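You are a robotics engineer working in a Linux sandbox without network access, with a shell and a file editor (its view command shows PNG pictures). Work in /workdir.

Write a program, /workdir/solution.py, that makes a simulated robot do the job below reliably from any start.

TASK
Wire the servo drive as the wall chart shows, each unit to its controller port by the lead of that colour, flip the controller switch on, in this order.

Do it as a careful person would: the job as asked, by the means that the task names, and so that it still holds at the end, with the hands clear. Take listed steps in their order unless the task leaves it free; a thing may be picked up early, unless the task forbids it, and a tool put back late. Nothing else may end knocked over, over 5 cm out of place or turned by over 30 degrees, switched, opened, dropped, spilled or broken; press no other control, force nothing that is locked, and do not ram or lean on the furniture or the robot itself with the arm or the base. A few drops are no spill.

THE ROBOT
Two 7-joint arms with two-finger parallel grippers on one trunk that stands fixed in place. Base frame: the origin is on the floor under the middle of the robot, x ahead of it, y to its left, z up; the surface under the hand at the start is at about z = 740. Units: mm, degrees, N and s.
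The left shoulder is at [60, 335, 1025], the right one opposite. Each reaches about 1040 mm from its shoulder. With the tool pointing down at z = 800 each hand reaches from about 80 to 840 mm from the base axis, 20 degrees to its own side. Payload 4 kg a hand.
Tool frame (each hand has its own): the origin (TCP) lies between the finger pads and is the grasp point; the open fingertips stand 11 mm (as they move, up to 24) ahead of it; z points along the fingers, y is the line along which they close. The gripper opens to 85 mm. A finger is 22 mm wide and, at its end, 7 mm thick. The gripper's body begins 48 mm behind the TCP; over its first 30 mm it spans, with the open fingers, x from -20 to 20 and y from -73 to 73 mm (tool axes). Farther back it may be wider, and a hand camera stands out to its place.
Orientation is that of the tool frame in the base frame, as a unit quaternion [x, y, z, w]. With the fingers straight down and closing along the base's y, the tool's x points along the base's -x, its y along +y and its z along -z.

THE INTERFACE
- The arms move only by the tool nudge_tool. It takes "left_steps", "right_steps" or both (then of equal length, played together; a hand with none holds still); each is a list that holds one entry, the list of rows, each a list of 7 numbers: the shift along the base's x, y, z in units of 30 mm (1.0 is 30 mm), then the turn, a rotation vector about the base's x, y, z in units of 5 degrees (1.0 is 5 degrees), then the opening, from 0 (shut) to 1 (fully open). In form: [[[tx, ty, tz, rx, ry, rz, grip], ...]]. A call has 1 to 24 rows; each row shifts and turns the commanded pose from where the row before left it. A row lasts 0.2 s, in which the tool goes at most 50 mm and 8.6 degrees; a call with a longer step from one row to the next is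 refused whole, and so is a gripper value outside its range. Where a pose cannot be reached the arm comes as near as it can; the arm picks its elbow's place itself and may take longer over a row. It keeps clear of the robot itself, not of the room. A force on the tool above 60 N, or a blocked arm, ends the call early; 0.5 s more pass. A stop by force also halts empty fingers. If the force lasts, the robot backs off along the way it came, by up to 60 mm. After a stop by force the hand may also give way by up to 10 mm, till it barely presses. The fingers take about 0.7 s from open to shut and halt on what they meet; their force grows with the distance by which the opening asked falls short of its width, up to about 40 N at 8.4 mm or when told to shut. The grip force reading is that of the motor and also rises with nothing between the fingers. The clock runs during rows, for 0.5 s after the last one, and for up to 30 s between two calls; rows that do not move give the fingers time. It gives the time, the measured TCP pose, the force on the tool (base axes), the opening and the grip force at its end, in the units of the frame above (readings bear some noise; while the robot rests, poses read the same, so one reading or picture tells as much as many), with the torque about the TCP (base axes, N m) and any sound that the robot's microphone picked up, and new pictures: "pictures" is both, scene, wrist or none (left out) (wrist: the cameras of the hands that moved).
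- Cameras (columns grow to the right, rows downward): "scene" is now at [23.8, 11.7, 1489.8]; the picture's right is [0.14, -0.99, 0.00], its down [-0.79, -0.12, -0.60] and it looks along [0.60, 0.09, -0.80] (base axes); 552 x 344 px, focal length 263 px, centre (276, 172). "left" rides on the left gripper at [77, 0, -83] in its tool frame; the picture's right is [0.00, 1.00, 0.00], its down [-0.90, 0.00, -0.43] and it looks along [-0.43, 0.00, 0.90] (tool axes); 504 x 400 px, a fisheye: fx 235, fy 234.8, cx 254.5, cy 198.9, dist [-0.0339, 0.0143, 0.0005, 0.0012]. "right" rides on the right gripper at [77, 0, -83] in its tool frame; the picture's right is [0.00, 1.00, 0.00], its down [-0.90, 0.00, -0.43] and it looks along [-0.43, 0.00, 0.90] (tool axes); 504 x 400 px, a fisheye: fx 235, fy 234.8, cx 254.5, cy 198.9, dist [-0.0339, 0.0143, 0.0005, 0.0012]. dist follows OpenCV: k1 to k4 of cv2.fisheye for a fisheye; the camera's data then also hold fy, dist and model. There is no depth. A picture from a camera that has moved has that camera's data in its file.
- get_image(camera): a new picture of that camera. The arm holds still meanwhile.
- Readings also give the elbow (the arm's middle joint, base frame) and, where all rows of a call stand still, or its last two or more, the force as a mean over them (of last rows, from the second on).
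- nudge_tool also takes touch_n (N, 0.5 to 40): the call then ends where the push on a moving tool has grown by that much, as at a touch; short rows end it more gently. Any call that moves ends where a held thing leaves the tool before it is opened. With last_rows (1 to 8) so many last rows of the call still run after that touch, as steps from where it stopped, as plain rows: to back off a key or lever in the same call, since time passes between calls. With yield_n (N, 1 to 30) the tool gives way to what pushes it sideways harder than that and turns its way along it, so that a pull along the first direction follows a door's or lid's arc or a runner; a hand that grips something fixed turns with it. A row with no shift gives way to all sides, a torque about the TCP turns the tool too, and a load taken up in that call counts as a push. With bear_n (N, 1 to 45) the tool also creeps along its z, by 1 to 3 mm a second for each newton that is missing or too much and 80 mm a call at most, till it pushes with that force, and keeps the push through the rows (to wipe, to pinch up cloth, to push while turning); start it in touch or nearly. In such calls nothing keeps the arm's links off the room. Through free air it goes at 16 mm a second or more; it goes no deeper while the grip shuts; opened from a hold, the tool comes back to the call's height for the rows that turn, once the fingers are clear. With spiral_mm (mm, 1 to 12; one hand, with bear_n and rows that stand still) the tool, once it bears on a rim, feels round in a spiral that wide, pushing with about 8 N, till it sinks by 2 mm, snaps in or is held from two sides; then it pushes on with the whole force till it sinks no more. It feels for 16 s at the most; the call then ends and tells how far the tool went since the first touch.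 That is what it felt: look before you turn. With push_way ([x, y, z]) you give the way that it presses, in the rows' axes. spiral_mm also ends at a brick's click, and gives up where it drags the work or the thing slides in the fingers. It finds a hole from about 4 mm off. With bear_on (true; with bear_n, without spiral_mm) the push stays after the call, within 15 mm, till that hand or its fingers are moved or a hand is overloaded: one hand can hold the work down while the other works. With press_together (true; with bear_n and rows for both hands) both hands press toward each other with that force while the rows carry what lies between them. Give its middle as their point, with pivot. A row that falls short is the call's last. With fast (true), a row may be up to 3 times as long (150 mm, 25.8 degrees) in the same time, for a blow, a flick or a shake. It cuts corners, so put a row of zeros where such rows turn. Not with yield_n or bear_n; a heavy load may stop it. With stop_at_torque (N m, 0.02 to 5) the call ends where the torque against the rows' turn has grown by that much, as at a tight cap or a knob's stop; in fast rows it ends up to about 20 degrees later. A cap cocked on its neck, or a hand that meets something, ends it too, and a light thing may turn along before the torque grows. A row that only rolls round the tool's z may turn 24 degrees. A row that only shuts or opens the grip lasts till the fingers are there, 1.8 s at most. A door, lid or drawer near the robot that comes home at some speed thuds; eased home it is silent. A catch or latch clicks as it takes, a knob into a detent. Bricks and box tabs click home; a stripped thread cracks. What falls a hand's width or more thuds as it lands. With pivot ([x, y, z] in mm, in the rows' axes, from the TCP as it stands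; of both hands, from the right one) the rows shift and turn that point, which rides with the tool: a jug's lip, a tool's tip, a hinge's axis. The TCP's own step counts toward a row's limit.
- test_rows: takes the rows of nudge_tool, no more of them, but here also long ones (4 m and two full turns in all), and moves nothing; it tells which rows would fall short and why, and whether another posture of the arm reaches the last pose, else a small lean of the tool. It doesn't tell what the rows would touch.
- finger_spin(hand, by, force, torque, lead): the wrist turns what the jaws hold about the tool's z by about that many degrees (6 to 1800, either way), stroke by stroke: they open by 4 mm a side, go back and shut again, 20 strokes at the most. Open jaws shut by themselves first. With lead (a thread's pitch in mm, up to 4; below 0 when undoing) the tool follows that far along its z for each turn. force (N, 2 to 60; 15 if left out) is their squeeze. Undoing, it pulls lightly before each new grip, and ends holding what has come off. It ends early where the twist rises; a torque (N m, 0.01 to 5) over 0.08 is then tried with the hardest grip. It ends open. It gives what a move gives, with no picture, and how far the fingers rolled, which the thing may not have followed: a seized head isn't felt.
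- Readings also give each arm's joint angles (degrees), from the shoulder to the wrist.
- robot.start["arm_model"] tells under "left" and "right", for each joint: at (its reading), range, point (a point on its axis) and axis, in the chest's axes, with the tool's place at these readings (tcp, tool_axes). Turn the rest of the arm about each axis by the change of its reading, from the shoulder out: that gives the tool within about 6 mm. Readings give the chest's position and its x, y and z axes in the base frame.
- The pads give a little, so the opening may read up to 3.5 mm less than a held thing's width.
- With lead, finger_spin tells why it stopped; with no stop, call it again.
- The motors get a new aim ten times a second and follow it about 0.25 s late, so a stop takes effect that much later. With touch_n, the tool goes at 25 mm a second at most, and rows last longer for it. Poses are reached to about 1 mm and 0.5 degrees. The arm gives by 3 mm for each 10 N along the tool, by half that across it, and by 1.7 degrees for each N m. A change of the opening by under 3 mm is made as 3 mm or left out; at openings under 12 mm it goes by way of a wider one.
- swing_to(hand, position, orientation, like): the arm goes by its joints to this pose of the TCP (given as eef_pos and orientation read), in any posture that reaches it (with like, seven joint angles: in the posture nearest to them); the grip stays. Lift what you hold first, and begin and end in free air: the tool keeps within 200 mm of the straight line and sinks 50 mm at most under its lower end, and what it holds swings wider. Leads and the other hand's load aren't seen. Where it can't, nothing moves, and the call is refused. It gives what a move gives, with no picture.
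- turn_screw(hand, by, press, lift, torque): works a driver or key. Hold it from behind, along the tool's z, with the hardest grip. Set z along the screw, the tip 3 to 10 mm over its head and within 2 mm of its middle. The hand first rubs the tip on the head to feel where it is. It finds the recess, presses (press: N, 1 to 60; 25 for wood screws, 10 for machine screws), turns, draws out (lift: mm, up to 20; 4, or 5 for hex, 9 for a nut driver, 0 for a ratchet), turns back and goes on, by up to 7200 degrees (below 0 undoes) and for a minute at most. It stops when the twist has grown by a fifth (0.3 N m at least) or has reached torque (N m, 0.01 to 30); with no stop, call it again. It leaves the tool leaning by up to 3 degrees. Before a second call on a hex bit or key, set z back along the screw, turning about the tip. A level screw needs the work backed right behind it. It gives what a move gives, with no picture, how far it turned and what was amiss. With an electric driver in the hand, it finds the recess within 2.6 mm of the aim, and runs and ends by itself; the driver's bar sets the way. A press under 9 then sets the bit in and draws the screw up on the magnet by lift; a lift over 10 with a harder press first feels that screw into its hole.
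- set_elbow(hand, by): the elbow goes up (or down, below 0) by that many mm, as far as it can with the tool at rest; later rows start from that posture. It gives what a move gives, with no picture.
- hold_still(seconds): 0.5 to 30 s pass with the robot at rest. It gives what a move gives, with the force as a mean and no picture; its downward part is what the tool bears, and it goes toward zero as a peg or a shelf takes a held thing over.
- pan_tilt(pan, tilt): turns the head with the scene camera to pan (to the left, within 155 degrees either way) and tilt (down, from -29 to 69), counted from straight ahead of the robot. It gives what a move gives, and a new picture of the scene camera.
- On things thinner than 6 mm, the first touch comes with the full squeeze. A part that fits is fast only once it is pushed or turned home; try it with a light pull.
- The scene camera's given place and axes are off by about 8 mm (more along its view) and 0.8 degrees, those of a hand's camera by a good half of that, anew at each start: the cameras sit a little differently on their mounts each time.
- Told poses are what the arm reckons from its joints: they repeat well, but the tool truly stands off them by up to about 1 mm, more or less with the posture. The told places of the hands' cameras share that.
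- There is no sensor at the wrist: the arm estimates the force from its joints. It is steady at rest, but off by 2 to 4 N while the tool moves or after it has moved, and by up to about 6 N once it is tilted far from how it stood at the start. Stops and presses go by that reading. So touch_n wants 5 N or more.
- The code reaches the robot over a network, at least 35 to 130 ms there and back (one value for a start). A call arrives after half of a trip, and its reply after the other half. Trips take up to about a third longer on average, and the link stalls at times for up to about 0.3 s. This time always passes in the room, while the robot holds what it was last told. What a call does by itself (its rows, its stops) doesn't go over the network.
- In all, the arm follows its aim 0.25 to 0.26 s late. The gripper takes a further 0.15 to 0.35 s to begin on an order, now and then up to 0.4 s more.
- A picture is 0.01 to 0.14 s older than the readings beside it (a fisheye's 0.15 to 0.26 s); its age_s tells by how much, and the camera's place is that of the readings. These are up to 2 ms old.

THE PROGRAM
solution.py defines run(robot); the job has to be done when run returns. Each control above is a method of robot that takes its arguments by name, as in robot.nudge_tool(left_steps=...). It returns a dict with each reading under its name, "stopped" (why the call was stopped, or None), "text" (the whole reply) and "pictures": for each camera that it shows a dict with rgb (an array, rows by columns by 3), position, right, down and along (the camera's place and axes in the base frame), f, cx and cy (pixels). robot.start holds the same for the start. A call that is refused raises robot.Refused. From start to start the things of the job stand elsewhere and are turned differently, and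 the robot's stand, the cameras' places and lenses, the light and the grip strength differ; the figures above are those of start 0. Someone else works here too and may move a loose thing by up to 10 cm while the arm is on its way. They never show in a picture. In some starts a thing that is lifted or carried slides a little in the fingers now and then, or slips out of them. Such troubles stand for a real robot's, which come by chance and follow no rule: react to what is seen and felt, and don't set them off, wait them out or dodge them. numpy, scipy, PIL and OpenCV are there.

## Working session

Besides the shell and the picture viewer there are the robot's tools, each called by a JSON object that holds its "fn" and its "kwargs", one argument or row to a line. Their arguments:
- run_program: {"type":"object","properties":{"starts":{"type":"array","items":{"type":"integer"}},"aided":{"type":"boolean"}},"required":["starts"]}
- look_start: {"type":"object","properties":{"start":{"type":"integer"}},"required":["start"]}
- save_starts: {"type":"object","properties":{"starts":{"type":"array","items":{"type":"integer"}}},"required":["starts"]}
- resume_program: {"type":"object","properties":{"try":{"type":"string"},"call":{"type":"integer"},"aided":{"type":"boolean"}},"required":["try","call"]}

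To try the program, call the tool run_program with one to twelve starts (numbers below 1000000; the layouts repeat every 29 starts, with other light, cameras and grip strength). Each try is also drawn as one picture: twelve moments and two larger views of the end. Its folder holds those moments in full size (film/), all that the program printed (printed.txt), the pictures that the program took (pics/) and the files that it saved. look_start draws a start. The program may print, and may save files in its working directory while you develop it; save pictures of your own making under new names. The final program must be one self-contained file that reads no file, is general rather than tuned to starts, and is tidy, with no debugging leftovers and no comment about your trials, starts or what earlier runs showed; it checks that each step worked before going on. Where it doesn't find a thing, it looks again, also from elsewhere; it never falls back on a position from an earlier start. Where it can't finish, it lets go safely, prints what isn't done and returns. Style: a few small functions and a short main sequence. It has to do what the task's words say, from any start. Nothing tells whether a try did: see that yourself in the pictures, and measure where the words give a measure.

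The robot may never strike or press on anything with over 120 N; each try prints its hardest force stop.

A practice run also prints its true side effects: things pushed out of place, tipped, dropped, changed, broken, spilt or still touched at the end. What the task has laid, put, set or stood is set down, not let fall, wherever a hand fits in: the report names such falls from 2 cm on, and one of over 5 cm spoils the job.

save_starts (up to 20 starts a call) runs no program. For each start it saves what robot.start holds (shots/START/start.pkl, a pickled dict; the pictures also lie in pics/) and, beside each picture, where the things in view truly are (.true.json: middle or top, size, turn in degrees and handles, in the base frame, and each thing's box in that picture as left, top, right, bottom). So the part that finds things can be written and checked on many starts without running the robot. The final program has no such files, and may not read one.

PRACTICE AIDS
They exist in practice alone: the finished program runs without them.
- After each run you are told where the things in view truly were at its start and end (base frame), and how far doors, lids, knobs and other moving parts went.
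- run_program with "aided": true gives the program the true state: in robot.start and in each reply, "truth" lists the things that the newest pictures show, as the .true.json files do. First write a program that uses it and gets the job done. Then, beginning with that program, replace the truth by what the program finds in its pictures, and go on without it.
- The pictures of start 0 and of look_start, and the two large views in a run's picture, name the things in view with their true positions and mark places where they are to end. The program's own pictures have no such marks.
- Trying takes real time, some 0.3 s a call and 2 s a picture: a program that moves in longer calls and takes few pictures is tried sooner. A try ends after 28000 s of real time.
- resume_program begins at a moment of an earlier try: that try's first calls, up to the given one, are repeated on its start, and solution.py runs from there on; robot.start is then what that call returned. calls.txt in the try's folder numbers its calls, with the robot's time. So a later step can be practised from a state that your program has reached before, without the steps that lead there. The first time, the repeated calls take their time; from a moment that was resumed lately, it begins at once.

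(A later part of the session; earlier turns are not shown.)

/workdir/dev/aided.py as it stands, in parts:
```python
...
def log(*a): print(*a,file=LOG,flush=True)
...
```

{"fn": "run_program", "kwargs": {
  "starts": [0,12,16,25],
  "aided": true
}}

```text
start 0: the program ran to its end; ended at 259 s after 138 calls; force stops 0; side effects: none; picture: runs/007_start0/film.png
truly, at the start (base frame, mm): black lead middle [460.0, -147.0, 745.0]; black plug middle [588.0, -84.0, 748.0], turned -86.0 degrees; black plug middle [597.0, -192.0, 748.0], turned -89.0 degrees; yellow lead middle [444.0, 310.0, 743.0]; yellow plug middle [587.0, 309.0, 748.0], turned -113.0 degrees; yellow plug middle [544.0, 207.0, 748.0], turned -113.0 degrees; blue lead middle [437.0, -3.0, 744.0]; blue plug middle [513.0, 112.0, 748.0], turned -55.0 degrees; blue plug middle [570.0, 16.0, 747.0], turned -59.0 degrees; green lead middle [493.0, -141.0, 743.0]; green plug middle [625.0, -134.0, 747.0], turned -111.0 degrees; green plug middle [587.0, -238.0, 747.0], turned -110.0 degrees; red lead middle [481.0, 15.0, 744.0]; red plug middle [606.0, 74.0, 747.0], turned -89.0 degrees; red plug middle [600.0, -40.0, 747.0], turned -84.0 degrees; controller switch middle [715.0, -40.0, 848.0], turned to 0.0 degrees (shut 0.0, open 90.0)
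truly, at the end (base frame, mm): black lead middle [566.0, 127.0, 767.0]; black plug middle [677.0, 220.0, 786.0], turned -89.0 degrees; black plug middle [677.0, 100.0, 786.0], turned -90.0 degrees; yellow lead middle [567.0, 243.0, 760.0]; yellow plug middle [677.0, 355.0, 786.0], turned -90.0 degrees; yellow plug middle [662.0, 95.0, 818.0], turned -114.0 degrees; blue lead middle [551.0, -72.0, 763.0]; blue plug middle [668.0, 20.0, 787.0], turned -90.0 degrees; blue plug middle [666.0, -165.0, 787.0], turned -89.0 degrees; green lead middle [632.0, -152.0, 778.0]; green plug middle [666.0, -20.0, 785.0], turned -89.0 degrees; green plug middle [599.0, -161.0, 747.0], turned 65.0 degrees; red lead middle [563.0, -35.0, 751.0]; red plug middle [670.0, 74.0, 748.0], turned -21.0 degrees; red plug middle [660.0, -152.0, 747.0], turned -116.0 degrees; controller switch middle [715.0, -40.0, 848.0], turned to 0.0 degrees (shut 0.0, open 90.0)
truly, parts that move: controller switch turns from 0 (shut) to 90 (open) degrees: 0 at the start, 0 to 0 on the way, 0 at the end

start 12: the program ran to its end; ended at 227 s after 140 calls; force stops 0; side effects: none; picture: runs/007_start12/film.png
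truly, at the start (base frame, mm): black lead middle [457.0, -70.0, 743.0]; black plug middle [597.0, -39.0, 748.0], turned -100.0 degrees; black plug middle [578.0, -147.0, 748.0], turned -100.0 degrees; yellow lead middle [466.0, 465.0, 743.0]; yellow plug middle [608.0, 486.0, 748.0], turned -104.0 degrees; yellow plug middle [581.0, 379.0, 748.0], turned -104.0 degrees; blue lead middle [435.0, 292.0, 743.0]; blue plug middle [571.0, 289.0, 747.0], turned -115.0 degrees; blue plug middle [524.0, 189.0, 747.0], turned -115.0 degrees; green lead middle [381.0, -254.0, 742.0]; green plug middle [499.0, -191.0, 747.0], turned -86.0 degrees; green plug middle [506.0, -301.0, 747.0], turned -86.0 degrees; red lead middle [515.0, 157.0, 743.0]; red plug middle [641.0, 205.0, 747.0], turned -93.0 degrees; red plug middle [634.0, 95.0, 747.0], turned -93.0 degrees; controller switch middle [715.0, 10.0, 848.0], turned to 0.0 degrees (shut 0.0, open 90.0)
truly, at the end (base frame, mm): black lead middle [568.0, 162.0, 765.0]; black plug middle [677.0, 270.0, 786.0], turned -90.0 degrees; black plug middle [677.0, 150.0, 786.0], turned -90.0 degrees; yellow lead middle [570.0, 258.0, 765.0]; yellow plug middle [677.0, 405.0, 786.0], turned -90.0 degrees; yellow plug middle [677.0, 110.0, 786.0], turned -90.0 degrees; blue lead middle [556.0, 0.0, 763.0]; blue plug middle [667.0, 70.0, 787.0], turned -89.0 degrees; blue plug middle [668.0, -114.0, 786.0], turned -91.0 degrees; green lead middle [568.0, -117.0, 764.0]; green plug middle [666.0, 30.0, 786.0], turned -88.0 degrees; green plug middle [666.0, -220.0, 786.0], turned -90.0 degrees; red lead middle [569.0, -150.0, 767.0]; red plug middle [666.0, -10.0, 786.0], turned -89.0 degrees; red plug middle [666.0, -301.0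, 787.0], turned -92.0 degrees; controller switch middle [715.0, 10.0, 848.0], turned to 0.0 degrees (shut 0.0, open 90.0)
truly, parts that move: controller switch turns from 0 (shut) to 90 (open) degrees: 0 at the start, 0 to 0 on the way, 0 at the end

start 16: the program ran to its end; ended at 244 s after 137 calls; force stops 0; side effects: none; picture: runs/007_start16/film.png
truly, at the start (base frame, mm): black lead middle [475.0, -260.0, 743.0]; black plug middle [581.0, -193.0, 748.0], turned -68.0 degrees; black plug middle [623.0, -294.0, 748.0], turned -68.0 degrees; yellow lead middle [463.0, 317.0, 743.0]; yellow plug middle [604.0, 296.0, 748.0], turned -121.0 degrees; yellow plug middle [548.0, 201.0, 748.0], turned -121.0 degrees; blue lead middle [470.0, 61.0, 744.0]; blue plug middle [591.0, 138.0, 747.0], turned -79.0 degrees; blue plug middle [593.0, 26.0, 747.0], turned -78.0 degrees; green lead middle [378.0, -359.0, 742.0]; green plug middle [449.0, -246.0, 747.0], turned -56.0 degrees; green plug middle [510.0, -338.0, 747.0], turned -56.0 degrees; red lead middle [486.0, -50.0, 744.0]; red plug middle [607.0, -19.0, 747.0], turned -101.0 degrees; red plug middle [606.0, -123.0, 747.0], turned -101.0 degrees; controller switch middle [715.0, -140.0, 848.0], turned to 0.0 degrees (shut 0.0, open 90.0)
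truly, at the end (base frame, mm): black lead middle [588.0, -6.0, 763.0]; black plug middle [673.0, 120.0, 786.0], turned -90.0 degrees; black plug middle [677.0, 0.0, 786.0], turned -90.0 degrees; yellow lead middle [572.0, 108.0, 762.0]; yellow plug middle [677.0, 255.0, 786.0], turned -90.0 degrees; yellow plug middle [677.0, -40.0, 786.0], turned -90.0 degrees; blue lead middle [580.0, -126.0, 773.0]; blue plug middle [668.0, -80.0, 787.0], turned -90.0 degrees; blue plug middle [668.0, -264.0, 786.0], turned -91.0 degrees; green lead middle [559.0, -242.0, 759.0]; green plug middle [666.0, -120.0, 786.0], turned -90.0 degrees; green plug middle [662.0, -369.0, 786.0], turned -91.0 degrees; red lead middle [549.0, -115.0, 749.0]; red plug middle [666.0, -51.0, 748.0], turned -37.0 degrees; red plug middle [645.0, -169.0, 747.0], turned -89.0 degrees; controller switch middle [715.0, -140.0, 848.0], turned to 0.0 degrees (shut 0.0, open 90.0)
truly, parts that move: controller switch turns from 0 (shut) to 90 (open) degrees: 0 at the start, 0 to 0 on the way, 0 at the end

start 25: the program ran to its end; ended at 248 s after 137 calls; force stops 0; side effects: none; picture: runs/007_start25/film.png
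truly, at the start (base frame, mm): black lead middle [383.0, -230.0, 744.0]; black plug middle [520.0, -195.0, 748.0], turned -95.0 degrees; black plug middle [509.0, -308.0, 748.0], turned -101.0 degrees; yellow lead middle [367.0, 97.0, 743.0]; yellow plug middle [461.0, 183.0, 748.0], turned -80.0 degrees; yellow plug middle [528.0, 77.0, 748.0], turned -79.0 degrees; blue lead middle [383.0, 91.0, 744.0]; blue plug middle [515.0, 129.0, 747.0], turned -97.0 degrees; blue plug middle [496.0, 20.0, 747.0], turned -98.0 degrees; green lead middle [281.0, -314.0, 743.0]; green plug middle [415.0, -326.0, 747.0], turned -117.0 degrees; green plug middle [361.0, -421.0, 747.0], turned -123.0 degrees; red lead middle [384.0, -224.0, 745.0]; red plug middle [493.0, -143.0, 747.0], turned -84.0 degrees; red plug middle [513.0, -256.0, 747.0], turned -76.0 degrees; controller switch middle [615.0, -140.0, 848.0], turned to 0.0 degrees (shut 0.0, open 90.0)
truly, at the end (base frame, mm): black lead middle [441.0, 65.0, 757.0]; black plug middle [577.0, 120.0, 786.0], turned -90.0 degrees; black plug middle [556.0, 0.0, 785.0], turned -90.0 degrees; yellow lead middle [473.0, 106.0, 761.0]; yellow plug middle [577.0, 255.0, 786.0], turned -90.0 degrees; yellow plug middle [577.0, -40.0, 786.0], turned -90.0 degrees; blue lead middle [441.0, -175.0, 760.0]; blue plug middle [516.0, -18.0, 789.0], turned -41.0 degrees; blue plug middle [569.0, -265.0, 786.0], turned -90.0 degrees; green lead middle [510.0, -246.0, 778.0]; green plug middle [563.0, -122.0, 786.0], turned -86.0 degrees; green plug middle [567.0, -370.0, 786.0], turned -91.0 degrees; red lead middle [474.0, -291.0, 768.0]; red plug middle [562.0, -160.0, 787.0], turned -89.0 degrees; red plug middle [562.0, -451.0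, 787.0], turned -91.0 degrees; controller switch middle [615.0, -140.0, 848.0], turned to 0.0 degrees (shut 0.0, open 90.0)
truly, parts that move: controller switch turns from 0 (shut) to 90 (open) degrees: 0 at the start, 0 to 0 on the way, 0 at the end
```

```bash
cd /workdir; grep -v "gap 8[45]\|gap 2[56]\|gap 3[123]" runs/007_start0/log.txt | cut -c1-330 | sed 's/array//g' | grep -v "gap 1[45]\.[0-9] $" | head -70
```

```text
[-24.2, -1.4, -23.0, 137.4, 12.6, -6.1, 167.8]
15.8 [-87.9, 7.7, -79.6, 112.1, -173.5, -51.7, 5.9]
[-69.2, 42.6, -107.9, 136.8, 100.9, 57.0, 86.1]
36.0 [-88.8, 8.2, -80.9, 112.3, -172.8, -51.5, 5.5]
== black 0 [683. 222. 786.] [(([579., -85., 748.]), (4.0, 90)), (([ 588., -192.,  748.]), (1.0, 90))]
  left t=43.0 at [571.9, -84.9, 768.3] err [-0.1  0.2  0.3] F [0.2, 0.5, -0.5] gap 16.1 
    shut in tool [-1.6 -0.3 21.5] (4.0, 90)
  left t=47.7 at [622.8, 222.1, 805.8] err [-0.2  0.1 -0.2] F [0.1, 1.2, -2.3] gap 16.1 
    front in tool [-1.6 -0.1 22. ] (0.0, 90)
  left t=55.0 at [667.3, 220.5, 807.2] err [44.3 -1.5  1.2] F [-2.3, -0.7, 1.9] gap 16.1 ['the left tool went since the first touch: [24.9, -0.1, 0.8]', 'heard: snap', 'stopped in row 3 (left hand): it sank and bears again, or is held from two sides; the commanded pose is now the measured one']
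    in in tool [ 0.8 -0.3 21.2] (0.0, 89)
    depth [36.3 -1.5  1.2]
== black 1 [683. 100. 786.] [(([ 580., -133.,  748.]), (-73.0, 87))]
  right t=68.1 at [579.7, -126.5, 769.7] err [1.4 0.2 1.7] F [1.7, -0.4, 2.3] gap 16.1 
    shut in tool [-2.3  0.  23.1] (-73.0, 86)
  right t=72.3 at [623.0, 99.9, 805.9] err [ 0.  -0.1 -0.1] F [-0.4, 0.6, -0.1] gap 16.1 
    front in tool [-2.1  0.3 22.3] (-1.0, 87)
  right t=81.5 at [666.2, 100.9, 807.3] err [43.2  0.9  1.3] F [-3.9, -1.2, 1.5] gap 16.1 ['the right tool went since the first touch: [35.4, -0.1, 0.3]', 'heard: snap', 'stopped in row 3 (right hand): it sank and bears again, or is held from two sides; the commanded pose is now the measured one']
    in in tool [ 0.1 -0.1 21.4] (0.0, 89)
    depth [35.2  0.9  1.3]
== green 0 [ 683. -268.  786.] [(([ 616., -140.,  747.]), (-31.0, 90)), (([ 588., -238.,  747.]), (-20.0, 90))]
    shut in tool [-1.3  0.6 20.3] (-20.0, 90)
    front in tool [-2.  -0.2 20.6] (0.0, 90)
  right t=107.3 at [660.2, -269.6, 810.2] err [17.2 -1.6  4.2] F [-3.1, -0.5, 0.1] gap 14.7 ['the right tool went since the first touch: [5.9, -0.1, 4.3]', 'stopped in row 3 (right hand): it sank and bears again, or is held from two sides; the commanded pose is now the measured one']
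    in in tool [-2.  -0.2 20.5] (0.0, 81)
    depth [ 9.2 -1.6  4.2]
== green 1 [683. -20. 786.] [(([ 621., -138.,  747.]), (8.0, 90))]
    shut in tool [-1.3  0.4 20.1] (8.0, 90)
    front in tool [-1.1 -0.1 20.3] (0.0, 90)
  right t=123.9 at [666.6, -19.2, 807.4] err [23.6  0.8  1.4] F [-6.0, -0.5, 2.2] gap 14.7 ['the right tool went since the first touch: [11.9, 0.8, 1.5]', 'heard: snap', 'stopped in row 3 (right hand): it sank and bears again, or is held from two sides; the commanded pose is now the measured one']
    in in tool [ 1.2 -0.1 20.4] (0.0, 87)
    depth [15.6  0.8  1.4]
== red 0 [ 683. -350.  786.] [(([607.,  74., 747.]), (1.0, 90)), (([601., -40., 747.]), (5.0, 90))]
    shut in tool [-1.6 -0.3 20.2] (5.0, 90)
    front in tool [-1.5 -0.2 20.3] (3.0, 90)
  right t=141.9 at [670.8, -310.0, 803.4] err [28.5 10.2 -1.8] F [-1.4, 4.9, -2.7] gap 14.7 ['the right tool went since the first touch: [10.8, 9.3, -1.1]', 'stopped in row 3 (right hand): it sank and bears again, or is held from two sides; the commanded pose is now the measured one']
    in in tool [-0.9 -0.1 21.1] (0.0, 87)
    depth [19.8 40.  -2.6]
== red 1 [683. -60. 786.] [(([596.,  57., 747.]), (66.0, 90)), (([ 661., -321.,  759.]), (-45.0, 46))]
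  right t=150.9 at [662.6, -317.9, 797.3] err [ 1.6  1.6 -5.9] F [-3.2, 5.2, 19.4] gap 2.1 
    shut in tool [ 7.2  1.8 39.9] (-48.0, 52)
  right t=155.0 at [637.5, -65.5, 789.0] err [ -5.5  -5.5 -17. ] F [-0.1, 0.2, -1.3] gap 2.1 
    front in tool [-16.7 -74.3  49.2] (-44.0, 90)
  right t=174.0 at [668.0, -67.2, 788.6] err [30.5 -1.7 -0.4] F [-6.7, -2.3, -2.6] gap 2.1 ['the right tool went since the first touch: [1.6, -1.9, -0.8]']
    in in tool [  9.3 -73.1  43.9] (-43.0, 90)
    depth [ 17.   -7.2 -17.4]
== blue 0 [ 683. -163.  786.] [(([548.,   5., 748.]), (45.0, 90)), (([587.,   3., 747.]), (74.0, 90))]
    shut in tool [-2.2  0.1 21. ] (74.0, 90)
    front in tool [-2.3  0.4 21.5] (1.0, 90)
  right t=195.7 at [664.5, -165.2, 807.4] err [24.5 -2.2  1.4] F [-1.5, 0.1, -0.3] gap 14.7 ['the right tool went since the first touch: [16.5, -1.8, 2.0]', 'stopped in row 3 (right hand): it sank and bears again, or is held from two sides; the commanded pose is now the measured one']
    in in tool [ 0.7  0.2 20.4] (1.0, 88)
    depth [16.5 -2.2  1.4]
== blue 1 [683.  20. 786.] [(([546.,   7., 748.]), (47.0, 90))]
    shut in tool [-1.7  0.  20. ] (47.0, 90)
    front in tool [-1.7  0.2 19.6] (0.0, 90)
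  left t=217.6 at [666.5, 19.6, 806.1] err [26.5 -0.4  0.1] F [-3.9, 2.1, 1.8] gap 14.7 ['the left tool went since the first touch: [14.7, -0.2, 0.9]', 'heard: snap', 'stopped in row 3 (left hand): it sank and bears again, or is held from two sides; the commanded pose is now the measured one']
    in in tool [ 0.5  0.2 19.1] (0.0, 88)
    depth [18.5 -0.4  0.1]
== yellow 0 [683. 357. 786.] [(([579., 313., 748.]), (-23.0, 90)), (([536., 211., 748.]), (-23.0, 90))]
  left t=226.4 at [572.6, 314.6, 767.1] err [ 0.3 -0.7 -0.9] F [0.9, 0.9, -2.4] gap 16.1 
    shut in tool [-1.7 -0.5 20.2] (-23.0, 90)
  left t=229.2 at [623.5, 356.7, 805.2] err [ 0.5 -0.3 -0.8] F [-0.8, 0.2, -0.3] gap 16.1 
    front in tool [-1.3 -0.7 20.2] (0.0, 90)
  left t=236.3 at [667.0, 355.4, 805.4] err [44.  -1.6 -0.6] F [-1.2, 1.5, -0.3] gap 16.1 ['the left tool went since the first touch: [24.9, -0.2, 0.3]', 'heard: snap', 'stopped in row 3 (left hand): it sank and bears again, or is held from two sides; the commanded pose is now the measured one']
    in in tool [ 0.5 -0.  19.4] (0.0, 90)
    depth [36.  -1.6 -0.6]
== yellow 1 [683.  60. 786.] [(([536., 211., 748.]), (-23.0, 90))]
  left t=244.4 at [530.6, 213.4, 768.5] err [1.3 0.1 0.5] F [1.4, 0.9, 1.0] gap 16.4 
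    shut in tool [-14.7  -0.2  21.2] (-22.0, 97)
  left t=248.2 at [625.6, 93.2, 808.2] err [ 2.6 33.2  2.2] F [-0.7, 29.0, 7.6] gap 6.6 
```

View /workdir/runs/007_start0/film.png

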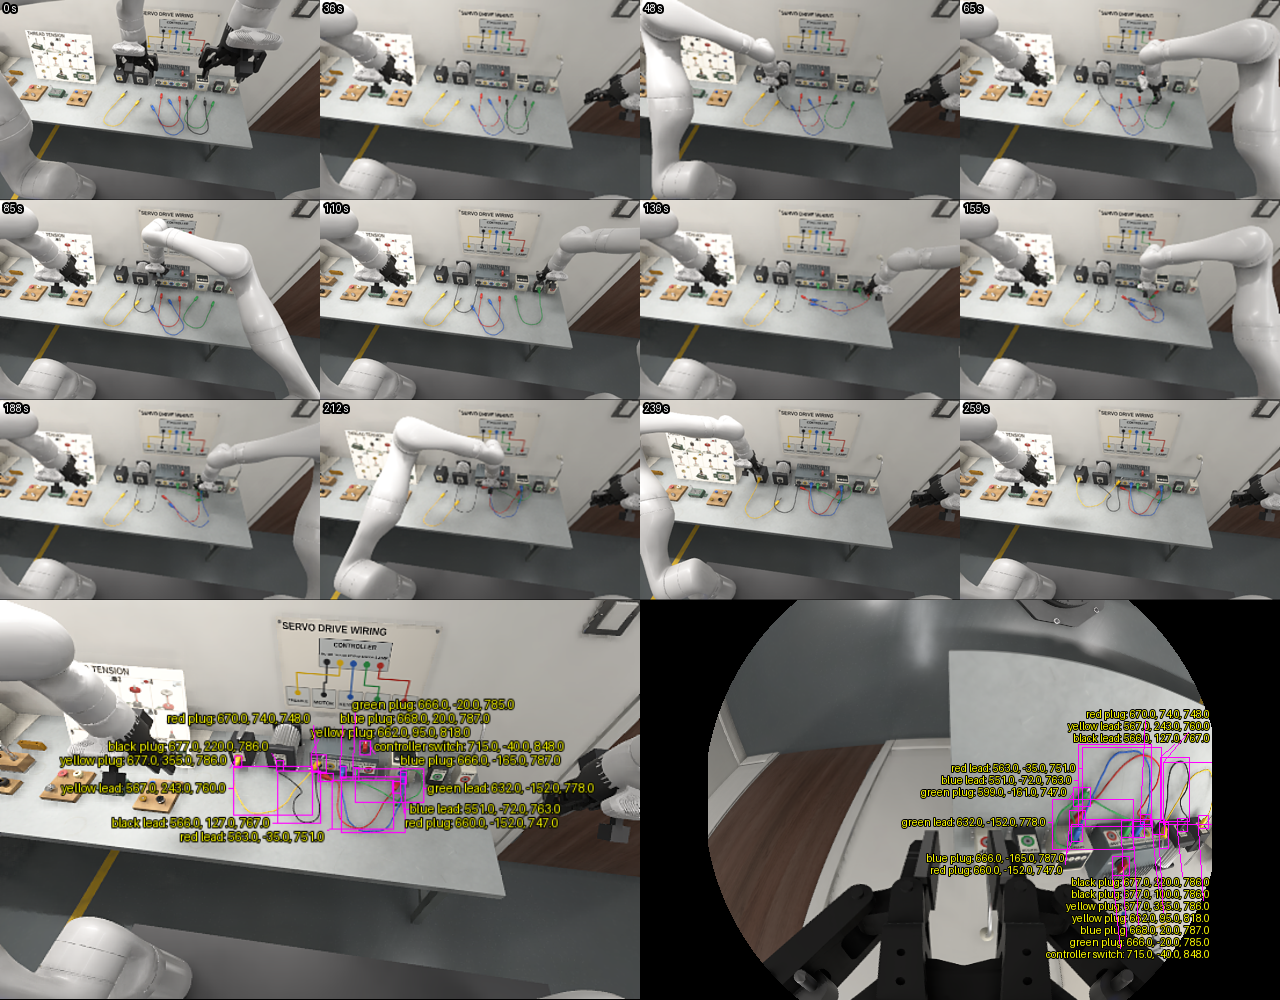

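```bash
cd /workdir; grep -A9 "== red 0" runs/007_start0/log.txt | cut -c1-260|tail -7;  grep -A9 "== red [01]" runs/007_start16/log.txt | cut -c1-200 | head -20; for s in 12 16 25; do echo S$s; grep "==\|in tool\|first touch" runs/007_start$s/log.txt | sed -e 's/array//g; s/.*F \(\[[^]]*\]\) gap.*first touch: \(\[[^]]*\]\)/\2/; s/stopped in row 3 ([a-z]* hand): //; s/; the commanded.*//; s/it sank and bears again, or is held from two sides/sank/; s/ in tool//; s/  */ /g' | tr '\n' ' ' | sed 's/==/\n/g' | sed 's/\[[56]83[^]]*\]//; s/[]()[]//g'; done
```

```text
  right t=131.3 at [594.2, -40.1, 767.1] err [ 0.2  0.4 -0.9] F [0.0, -0.3, -0.3] gap 14.7 
    shut in tool [-1.6 -0.3 20.2] (5.0, 90)
  right t=136.0 at [642.3, -320.2, 805.2] err [-0.7 29.8 -0.8] F [-1.8, 34.8, -1.1] gap 14.7 
    front in tool [-1.5 -0.2 20.3] (3.0, 90)
  right t=141.9 at [670.8, -310.0, 803.4] err [28.5 10.2 -1.8] F [-1.4, 4.9, -2.7] gap 14.7 ['the right tool went since the first touch: [10.8, 9.3, -1.1]', 'stopped in row 3 (right hand): it sank and bears again, or is held from two sides; the commanded pose 
    in in tool [-0.9 -0.1 21.1] (0.0, 87)
    depth [19.8 40.  -2.6]
== red 0 [ 683. -450.  786.] [(array([608., -10., 747.]), (-8.0, 90)), (array([619., -28., 747.]), (12.0, 90))]
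  right t=122.0 at [612.1, -28.6, 817.3] err [-0.   0.6 -0.7] F [-0.3, -0.9, -1.0] gap 32.0 
  right t=123.5 at [612.3, -23.3, 777.9] err [0.2 5.9 9.9] F [-4.2, 0.1, 14.7] gap 33.6 
  right t=124.8 at [614.2, -27.1, 780.2] err [ 1.9 -3.8  2.3] F [-6.0, -3.1, 18.1] gap 0.0 
    shut in tool [ 4.2 -0.2 33.3] (-3.0, 90)
  right t=126.1 at [610.2, -31.8, 822.1] err [-32.8 418.2  16.1] F [-0.8, -0.5, -0.7] gap 0.0 ['stopped in row 3 (right hand): the held thing left the tool; the commanded pose is now the measured one'
    front in tool [11.5  2.6 74.6] (15.0, 90)
  right t=146.6 at [665.1, -33.8, 819.3] err [54.9 -2.  -2.8] F [-10.0, -1.2, 4.3] gap 0.0 ['the right tool went since the first touch: [0.1, -2.5, -3.3]']
    in in tool [62.1 15.9 58.9] (15.0, 90)
    depth [ 14.1 416.2  13.3]
--
== red 1 [ 683. -160.  786.] [(array([608., -10., 747.]), (-5.0, 90)), (array([617., -28., 747.]), (15.0, 90))]
  right t=151.5 at [610.6, -29.1, 817.9] err [ 0.4  0.5 -0.1] F [-0.4, -1.8, -1.0] gap 32.0 
  right t=153.0 at [610.3, -25.0, 778.0] err [ 0.1  4.6 10. ] F [-4.3, -2.1, 14.3] gap 33.6 
  right t=154.2 at [611.6, -28.6, 775.4] err [ 1.3 -3.6 -2.6] F [-2.8, -3.3, 10.2] gap 14.8 
    shut in tool [ 2.4 -2.6 26.7] (12.0, 90)
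  right t=157.4 at [642.4, -160.0, 798.1] err [-0.6  0.  -7.9] F [-0.4, -1.1, -1.4] gap 14.4 
    front in tool [ 2.4 -2.  27.4] (-3.0, 89)
  right t=161.7 at [659.8, -157.5, 802.2] err [17.4  2.5  4.1] F [-1.3, -1.0, -0.6] gap 0.0 ['the right tool went since the first touch: [5.4, 3.0, 5.1]', 'stopped in row 3 (right hand): the held thin
    in in tool [24.6 -5.6 47.6] (-9.0, 82)
S12

 black 0  588., -37., 748., -10.0, 90,  569., -145., 748., -10.0, 90  shut -1.6 -0.5 21.3 -10.0, 90  front -1.5 -0.3 21.4 0.0, 90 24.5, -0.1, 0.6', 'heard: snap', 'sank  in  0.4 -0.4 20.8 0.0, 89 
 black 1  571., -38., 748., -66.0, 90  shut -1.2 -0.4 20.4 -67.0, 90  front -1.8 -1. 20.9 0.0, 90 23.8, -0.3, 0.8', 'heard: snap', 'sank  in  0.5 -0.3 20.1 0.0, 89 
 green 0  683. -218. 786.  500., -191., 747., 4.0, 90,  507., -301., 747., 4.0, 90  shut -1.2 0.8 21.2 4.0, 90  front -1.1 0.9 21.3 1.0, 90 14.1, -1.6, 2.7', 'heard: snap', 'sank  in  0.8 0.5 21.5 0.0, 86 
 green 1   502., -187., 747., 23.0, 90  shut -1.9 1.1 20.7 23.0, 90  front -0.7 1.1 20.4 0.0, 90 11.4, 1.0, 1.4', 'heard: snap', 'sank  in  1.2 0.5 20.4 0.0, 88 
 red 0  683. -300. 786. 642., 205., 747., -3.0, 90, 635., 95., 747., -3.0, 90  shut -1.6 0.8 20.1 -3.0, 90  front -2.1 0.7 20.1 0.0, 90 13.2, -2.7, 3.3', 'heard: snap', 'sank  in -0.9 0.4 20.2 0.0, 85 
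 red 1  606., 93., 747., 73.0, 90  shut -1.6 -0.1 20.7 73.0, 90  front -1. -0.6 21.8 0.0, 90 11.3, -0.7, 1.5', 'heard: snap', 'sank  in  0.8 -0.4 20.5 0.0, 88 
 blue 0  683. -113. 786. 573., 287., 747., 28.0, 90, 578., -64., 750., -51.0, 80  shut -0.8 0.5 21.7 -51.0, 85  front -1.1 1.2 21.6 0.0, 85 19.9, -3.3, 2.9', 'heard: snap', 'sank  in  2.4 1. 20.8 0.0, 88 
 blue 1  574., 244., 747., 79.0, 90  shut -0.7 0.1 20.7 79.0, 90  front -1. 0. 21.1 0.0, 90 8.8, -0.3, 0.7', 'heard: snap', 'sank  in -0.9 -0.2 20.7 1.0, 89 
 yellow 0  599., 488., 748., -14.0, 90, 572., 381., 748., -14.0, 90  shut -4.8 0.2 21.8 -15.0, 90  front -4.4 -0.5 22.1 0.0, 90 24.5, -0.3, 0.6', 'heard: snap', 'sank  in -3.1 -0.4 21.  0.0, 89 
 yellow 1  573., 380., 748., -4.0, 90  shut -1.8 -0. 20.7 -4.0, 90  front -1.9 -0.1 20.9 0.0, 90 24.7, -0.3, 0.6', 'heard: snap', 'sank  in  0.5 -0.4 20.1 0.0, 89 S16

 black 0   573., -196., 748., 22.0, 90,  615., -297., 748., 22.0, 90  shut -2.2 -1.4 21.4 22.0, 90  front -2.7 -0.6 21.6 1.0, 90 19.4, 0.9, 0.4', 'sank  in -0.8 -1. 20.7 0.0, 89 
 black 1   599., -242., 748., -48.0, 90  shut -1.8 0.3 21.6 -48.0, 90  front -1.3 -0.4 21.4 0.0, 90 23.7, 0.7, 0.6', 'heard: snap', 'sank  in  0.6 -1.1 20.9 0.0, 89 
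 green 0  683. -368. 786. 556., -40., 749., 16.0, 86,  514., -335., 747., -37.0, 90  shut -2.3 0.2 20.9 -37.0, 90  front -1.9 -1.8 21.2 -1.0, 90 2.6, 0.1, 0.4'  in -1.8 -1.4 21.5 0.0, 89 
 green 1  683. -120. 786. 562., -45., 748., 45.0, 88  shut -1.3 -0.9 22.  46.0, 90  front -1.8 -1.2 21.6 1.0, 90 11.2, 0.6, 1.2', 'heard: snap', 'sank  in -0.1 -1. 20.9 0.0, 87 
 red 0  683. -450. 786. 608., -10., 747., -8.0, 90, 619., -28., 747., 12.0, 90  shut  4.2 -0.2 33.3 -3.0, 90  front 11.5 2.6 74.6 15.0, 90 0.1, -2.5, -3.3'  in 62.1 15.9 58.9 15.0, 90 
 red 1  683. -160. 786. 608., -10., 747., -5.0, 90, 617., -28., 747., 15.0, 90  shut  2.4 -2.6 26.7 12.0, 90  front  2.4 -2. 27.4 -3.0, 89 5.4, 3.0, 5.1', 'the held thing left the tool  in 24.6 -5.6 47.6 -9.0, 82 
 blue 0  683. -263. 786. 591., 138., 747., 10.0, 90, 594., 27., 747., 17.0, 90  shut -3.3 -0.8 21.3 17.0, 90  front -3.5 -1.2 20.9 0.0, 90 15.0, 0.4, 1.2', 'heard: snap', 'sank  in -0.6 -0.8 20.3 0.0, 88 
 blue 1  597., 129., 747., 73.0, 90  shut -2.2 -0.5 21.2 73.0, 90  front -2. 0.4 21.3 0.0, 90 11.7, -0.3, 1.2', 'heard: snap', 'sank  in  0.4 0.2 20.5 0.0, 88 
 yellow 0  596., 301., 748., -31.0, 90, 540., 206., 748., -31.0, 90  shut -1.5 0.4 20.3 -31.0, 90  front -1.6 -0. 20.4 0.0, 90 24.8, -0.1, 0.4', 'heard: snap', 'sank  in  0.5 0.4 19.7 0.0, 89 
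 yellow 1  540., 205., 748., -26.0, 90  shut -1.3 0.7 20.5 -26.0, 90  front -2.5 0.2 20.5 0.0, 90 24.0, -0.7, 0.5', 'heard: snap', 'sank  in -0.1 0.3 20.1 0.0, 89 S25

 black 0   511., -194., 748., -5.0, 90,  500., -306., 748., -11.0, 90  shut -2.2 0.2 21.4 -5.0, 90  front -1.6 -0.2 21.2 0.0, 90 24.8, 1.0, 0.7', 'heard: snap', 'sank  in  0.3 -0.2 20.9 0.0, 89 
 black 1   488., -259., 750., -81.0, 85  shut -0.7 0.3 20.5 -83.0, 84  front -1.1 0.4 21.1 -2.0, 84 9.1, -0.2, 6.2', 'sank  in  0.7 -0.6 23.  1.0, 85 
 green 0  583. -368. 786.  416., -326., 747., -27.0, 90,  362., -422., 747., -33.0, 90  shut -1.1 -0.5 21.4 -33.0, 90  front -0.6 -0.3 21.9 -1.0, 90 6.9, 0.2, 0.9', 'heard: snap', 'sank  in -0.9 -0.4 21.2 0.0, 88 
 green 1  583. -120. 786.  438., -310., 747., 14.0, 90  shut -1.9 0.3 20.7 14.0, 90  front -2. -0.1 20.8 0.0, 90 6.8, 0.0, 3.9', 'sank  in -1.5 -0.2 21.4 1.0, 82 
 red 0  583. -450. 786.  494., -143., 747., 6.0, 90,  516., -233., 747., 8.0, 90  shut -1.2 0.1 20.3 8.0, 90  front -1.3 0.1 21.1 0.0, 90 6.3, -0.2, 4.4', 'sank  in -1.5 -0.1 20.4 1.0, 81 
 red 1  583. -160. 786.  507., -132., 747., 38.0, 90  shut -2.4 -0.3 20.1 38.0, 90  front -1.7 -0.4 19.9 0.0, 90 9.5, 0.3, 4.6', 'sank  in -1.5 -0.4 20.2 0.0, 79 
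 blue 0  583. -263. 786. 515., 129., 747., -7.0, 90, 496., 20., 747., -8.0, 90  shut -0.2 -0.3 22.4 -8.0, 90  front -0.4 -0.1 23.5 0.0, 90 20.0, -1.2, 3.5', 'heard: snap', 'sank  in  2.2 -0.5 22.7 0.0, 90 
 blue 1  493., 90., 750., 74.0, 84  shut -0.5 -2.2 34.8 73.0, 90  front 13.8 -4. 76.6 73.0, 85  in 34.4 71.3 72.1 73.0, 85 
 yellow 0  452., 181., 748., 10.0, 90, 522., 69., 748., 9.0, 90  shut -2.5 0.2 20.4 10.0, 90  front -3. 0.4 20.5 0.0, 90 24.8, 0.0, 0.7', 'heard: snap', 'sank  in -0.6 -0. 20.  0.0, 89 
 yellow 1  522., 58., 748., -8.0, 91  shut -1.5 0.6 20.1 -8.0, 91  front -1.2 -0. 19.2 0.0, 91 24.4, -0.9, 1.5', 'heard: snap', 'sank  in  0.3 -0. 19.7 0.0, 89 
```

```bash
cd /workdir; python3 - <<'E'
import pickle,cv2,numpy as np
ims=[]
for s in (12,25):
    L=pickle.load(open(f'runs/007_start{s}/log.pkl','rb'))
    for t in L:
        if t[0].startswith('pre'):
            ims.append(t[2]['rgb'][::-1,::-1,::-1])
M=np.vstack([np.hstack(ims[i:i+5]) for i in range(0,20,5)])
cv2.imwrite('tmp/a.png',cv2.resize(M,None,fx=.78,fy=.78,interpolation=cv2.INTER_AREA))
E
```

```text
(no output)
```

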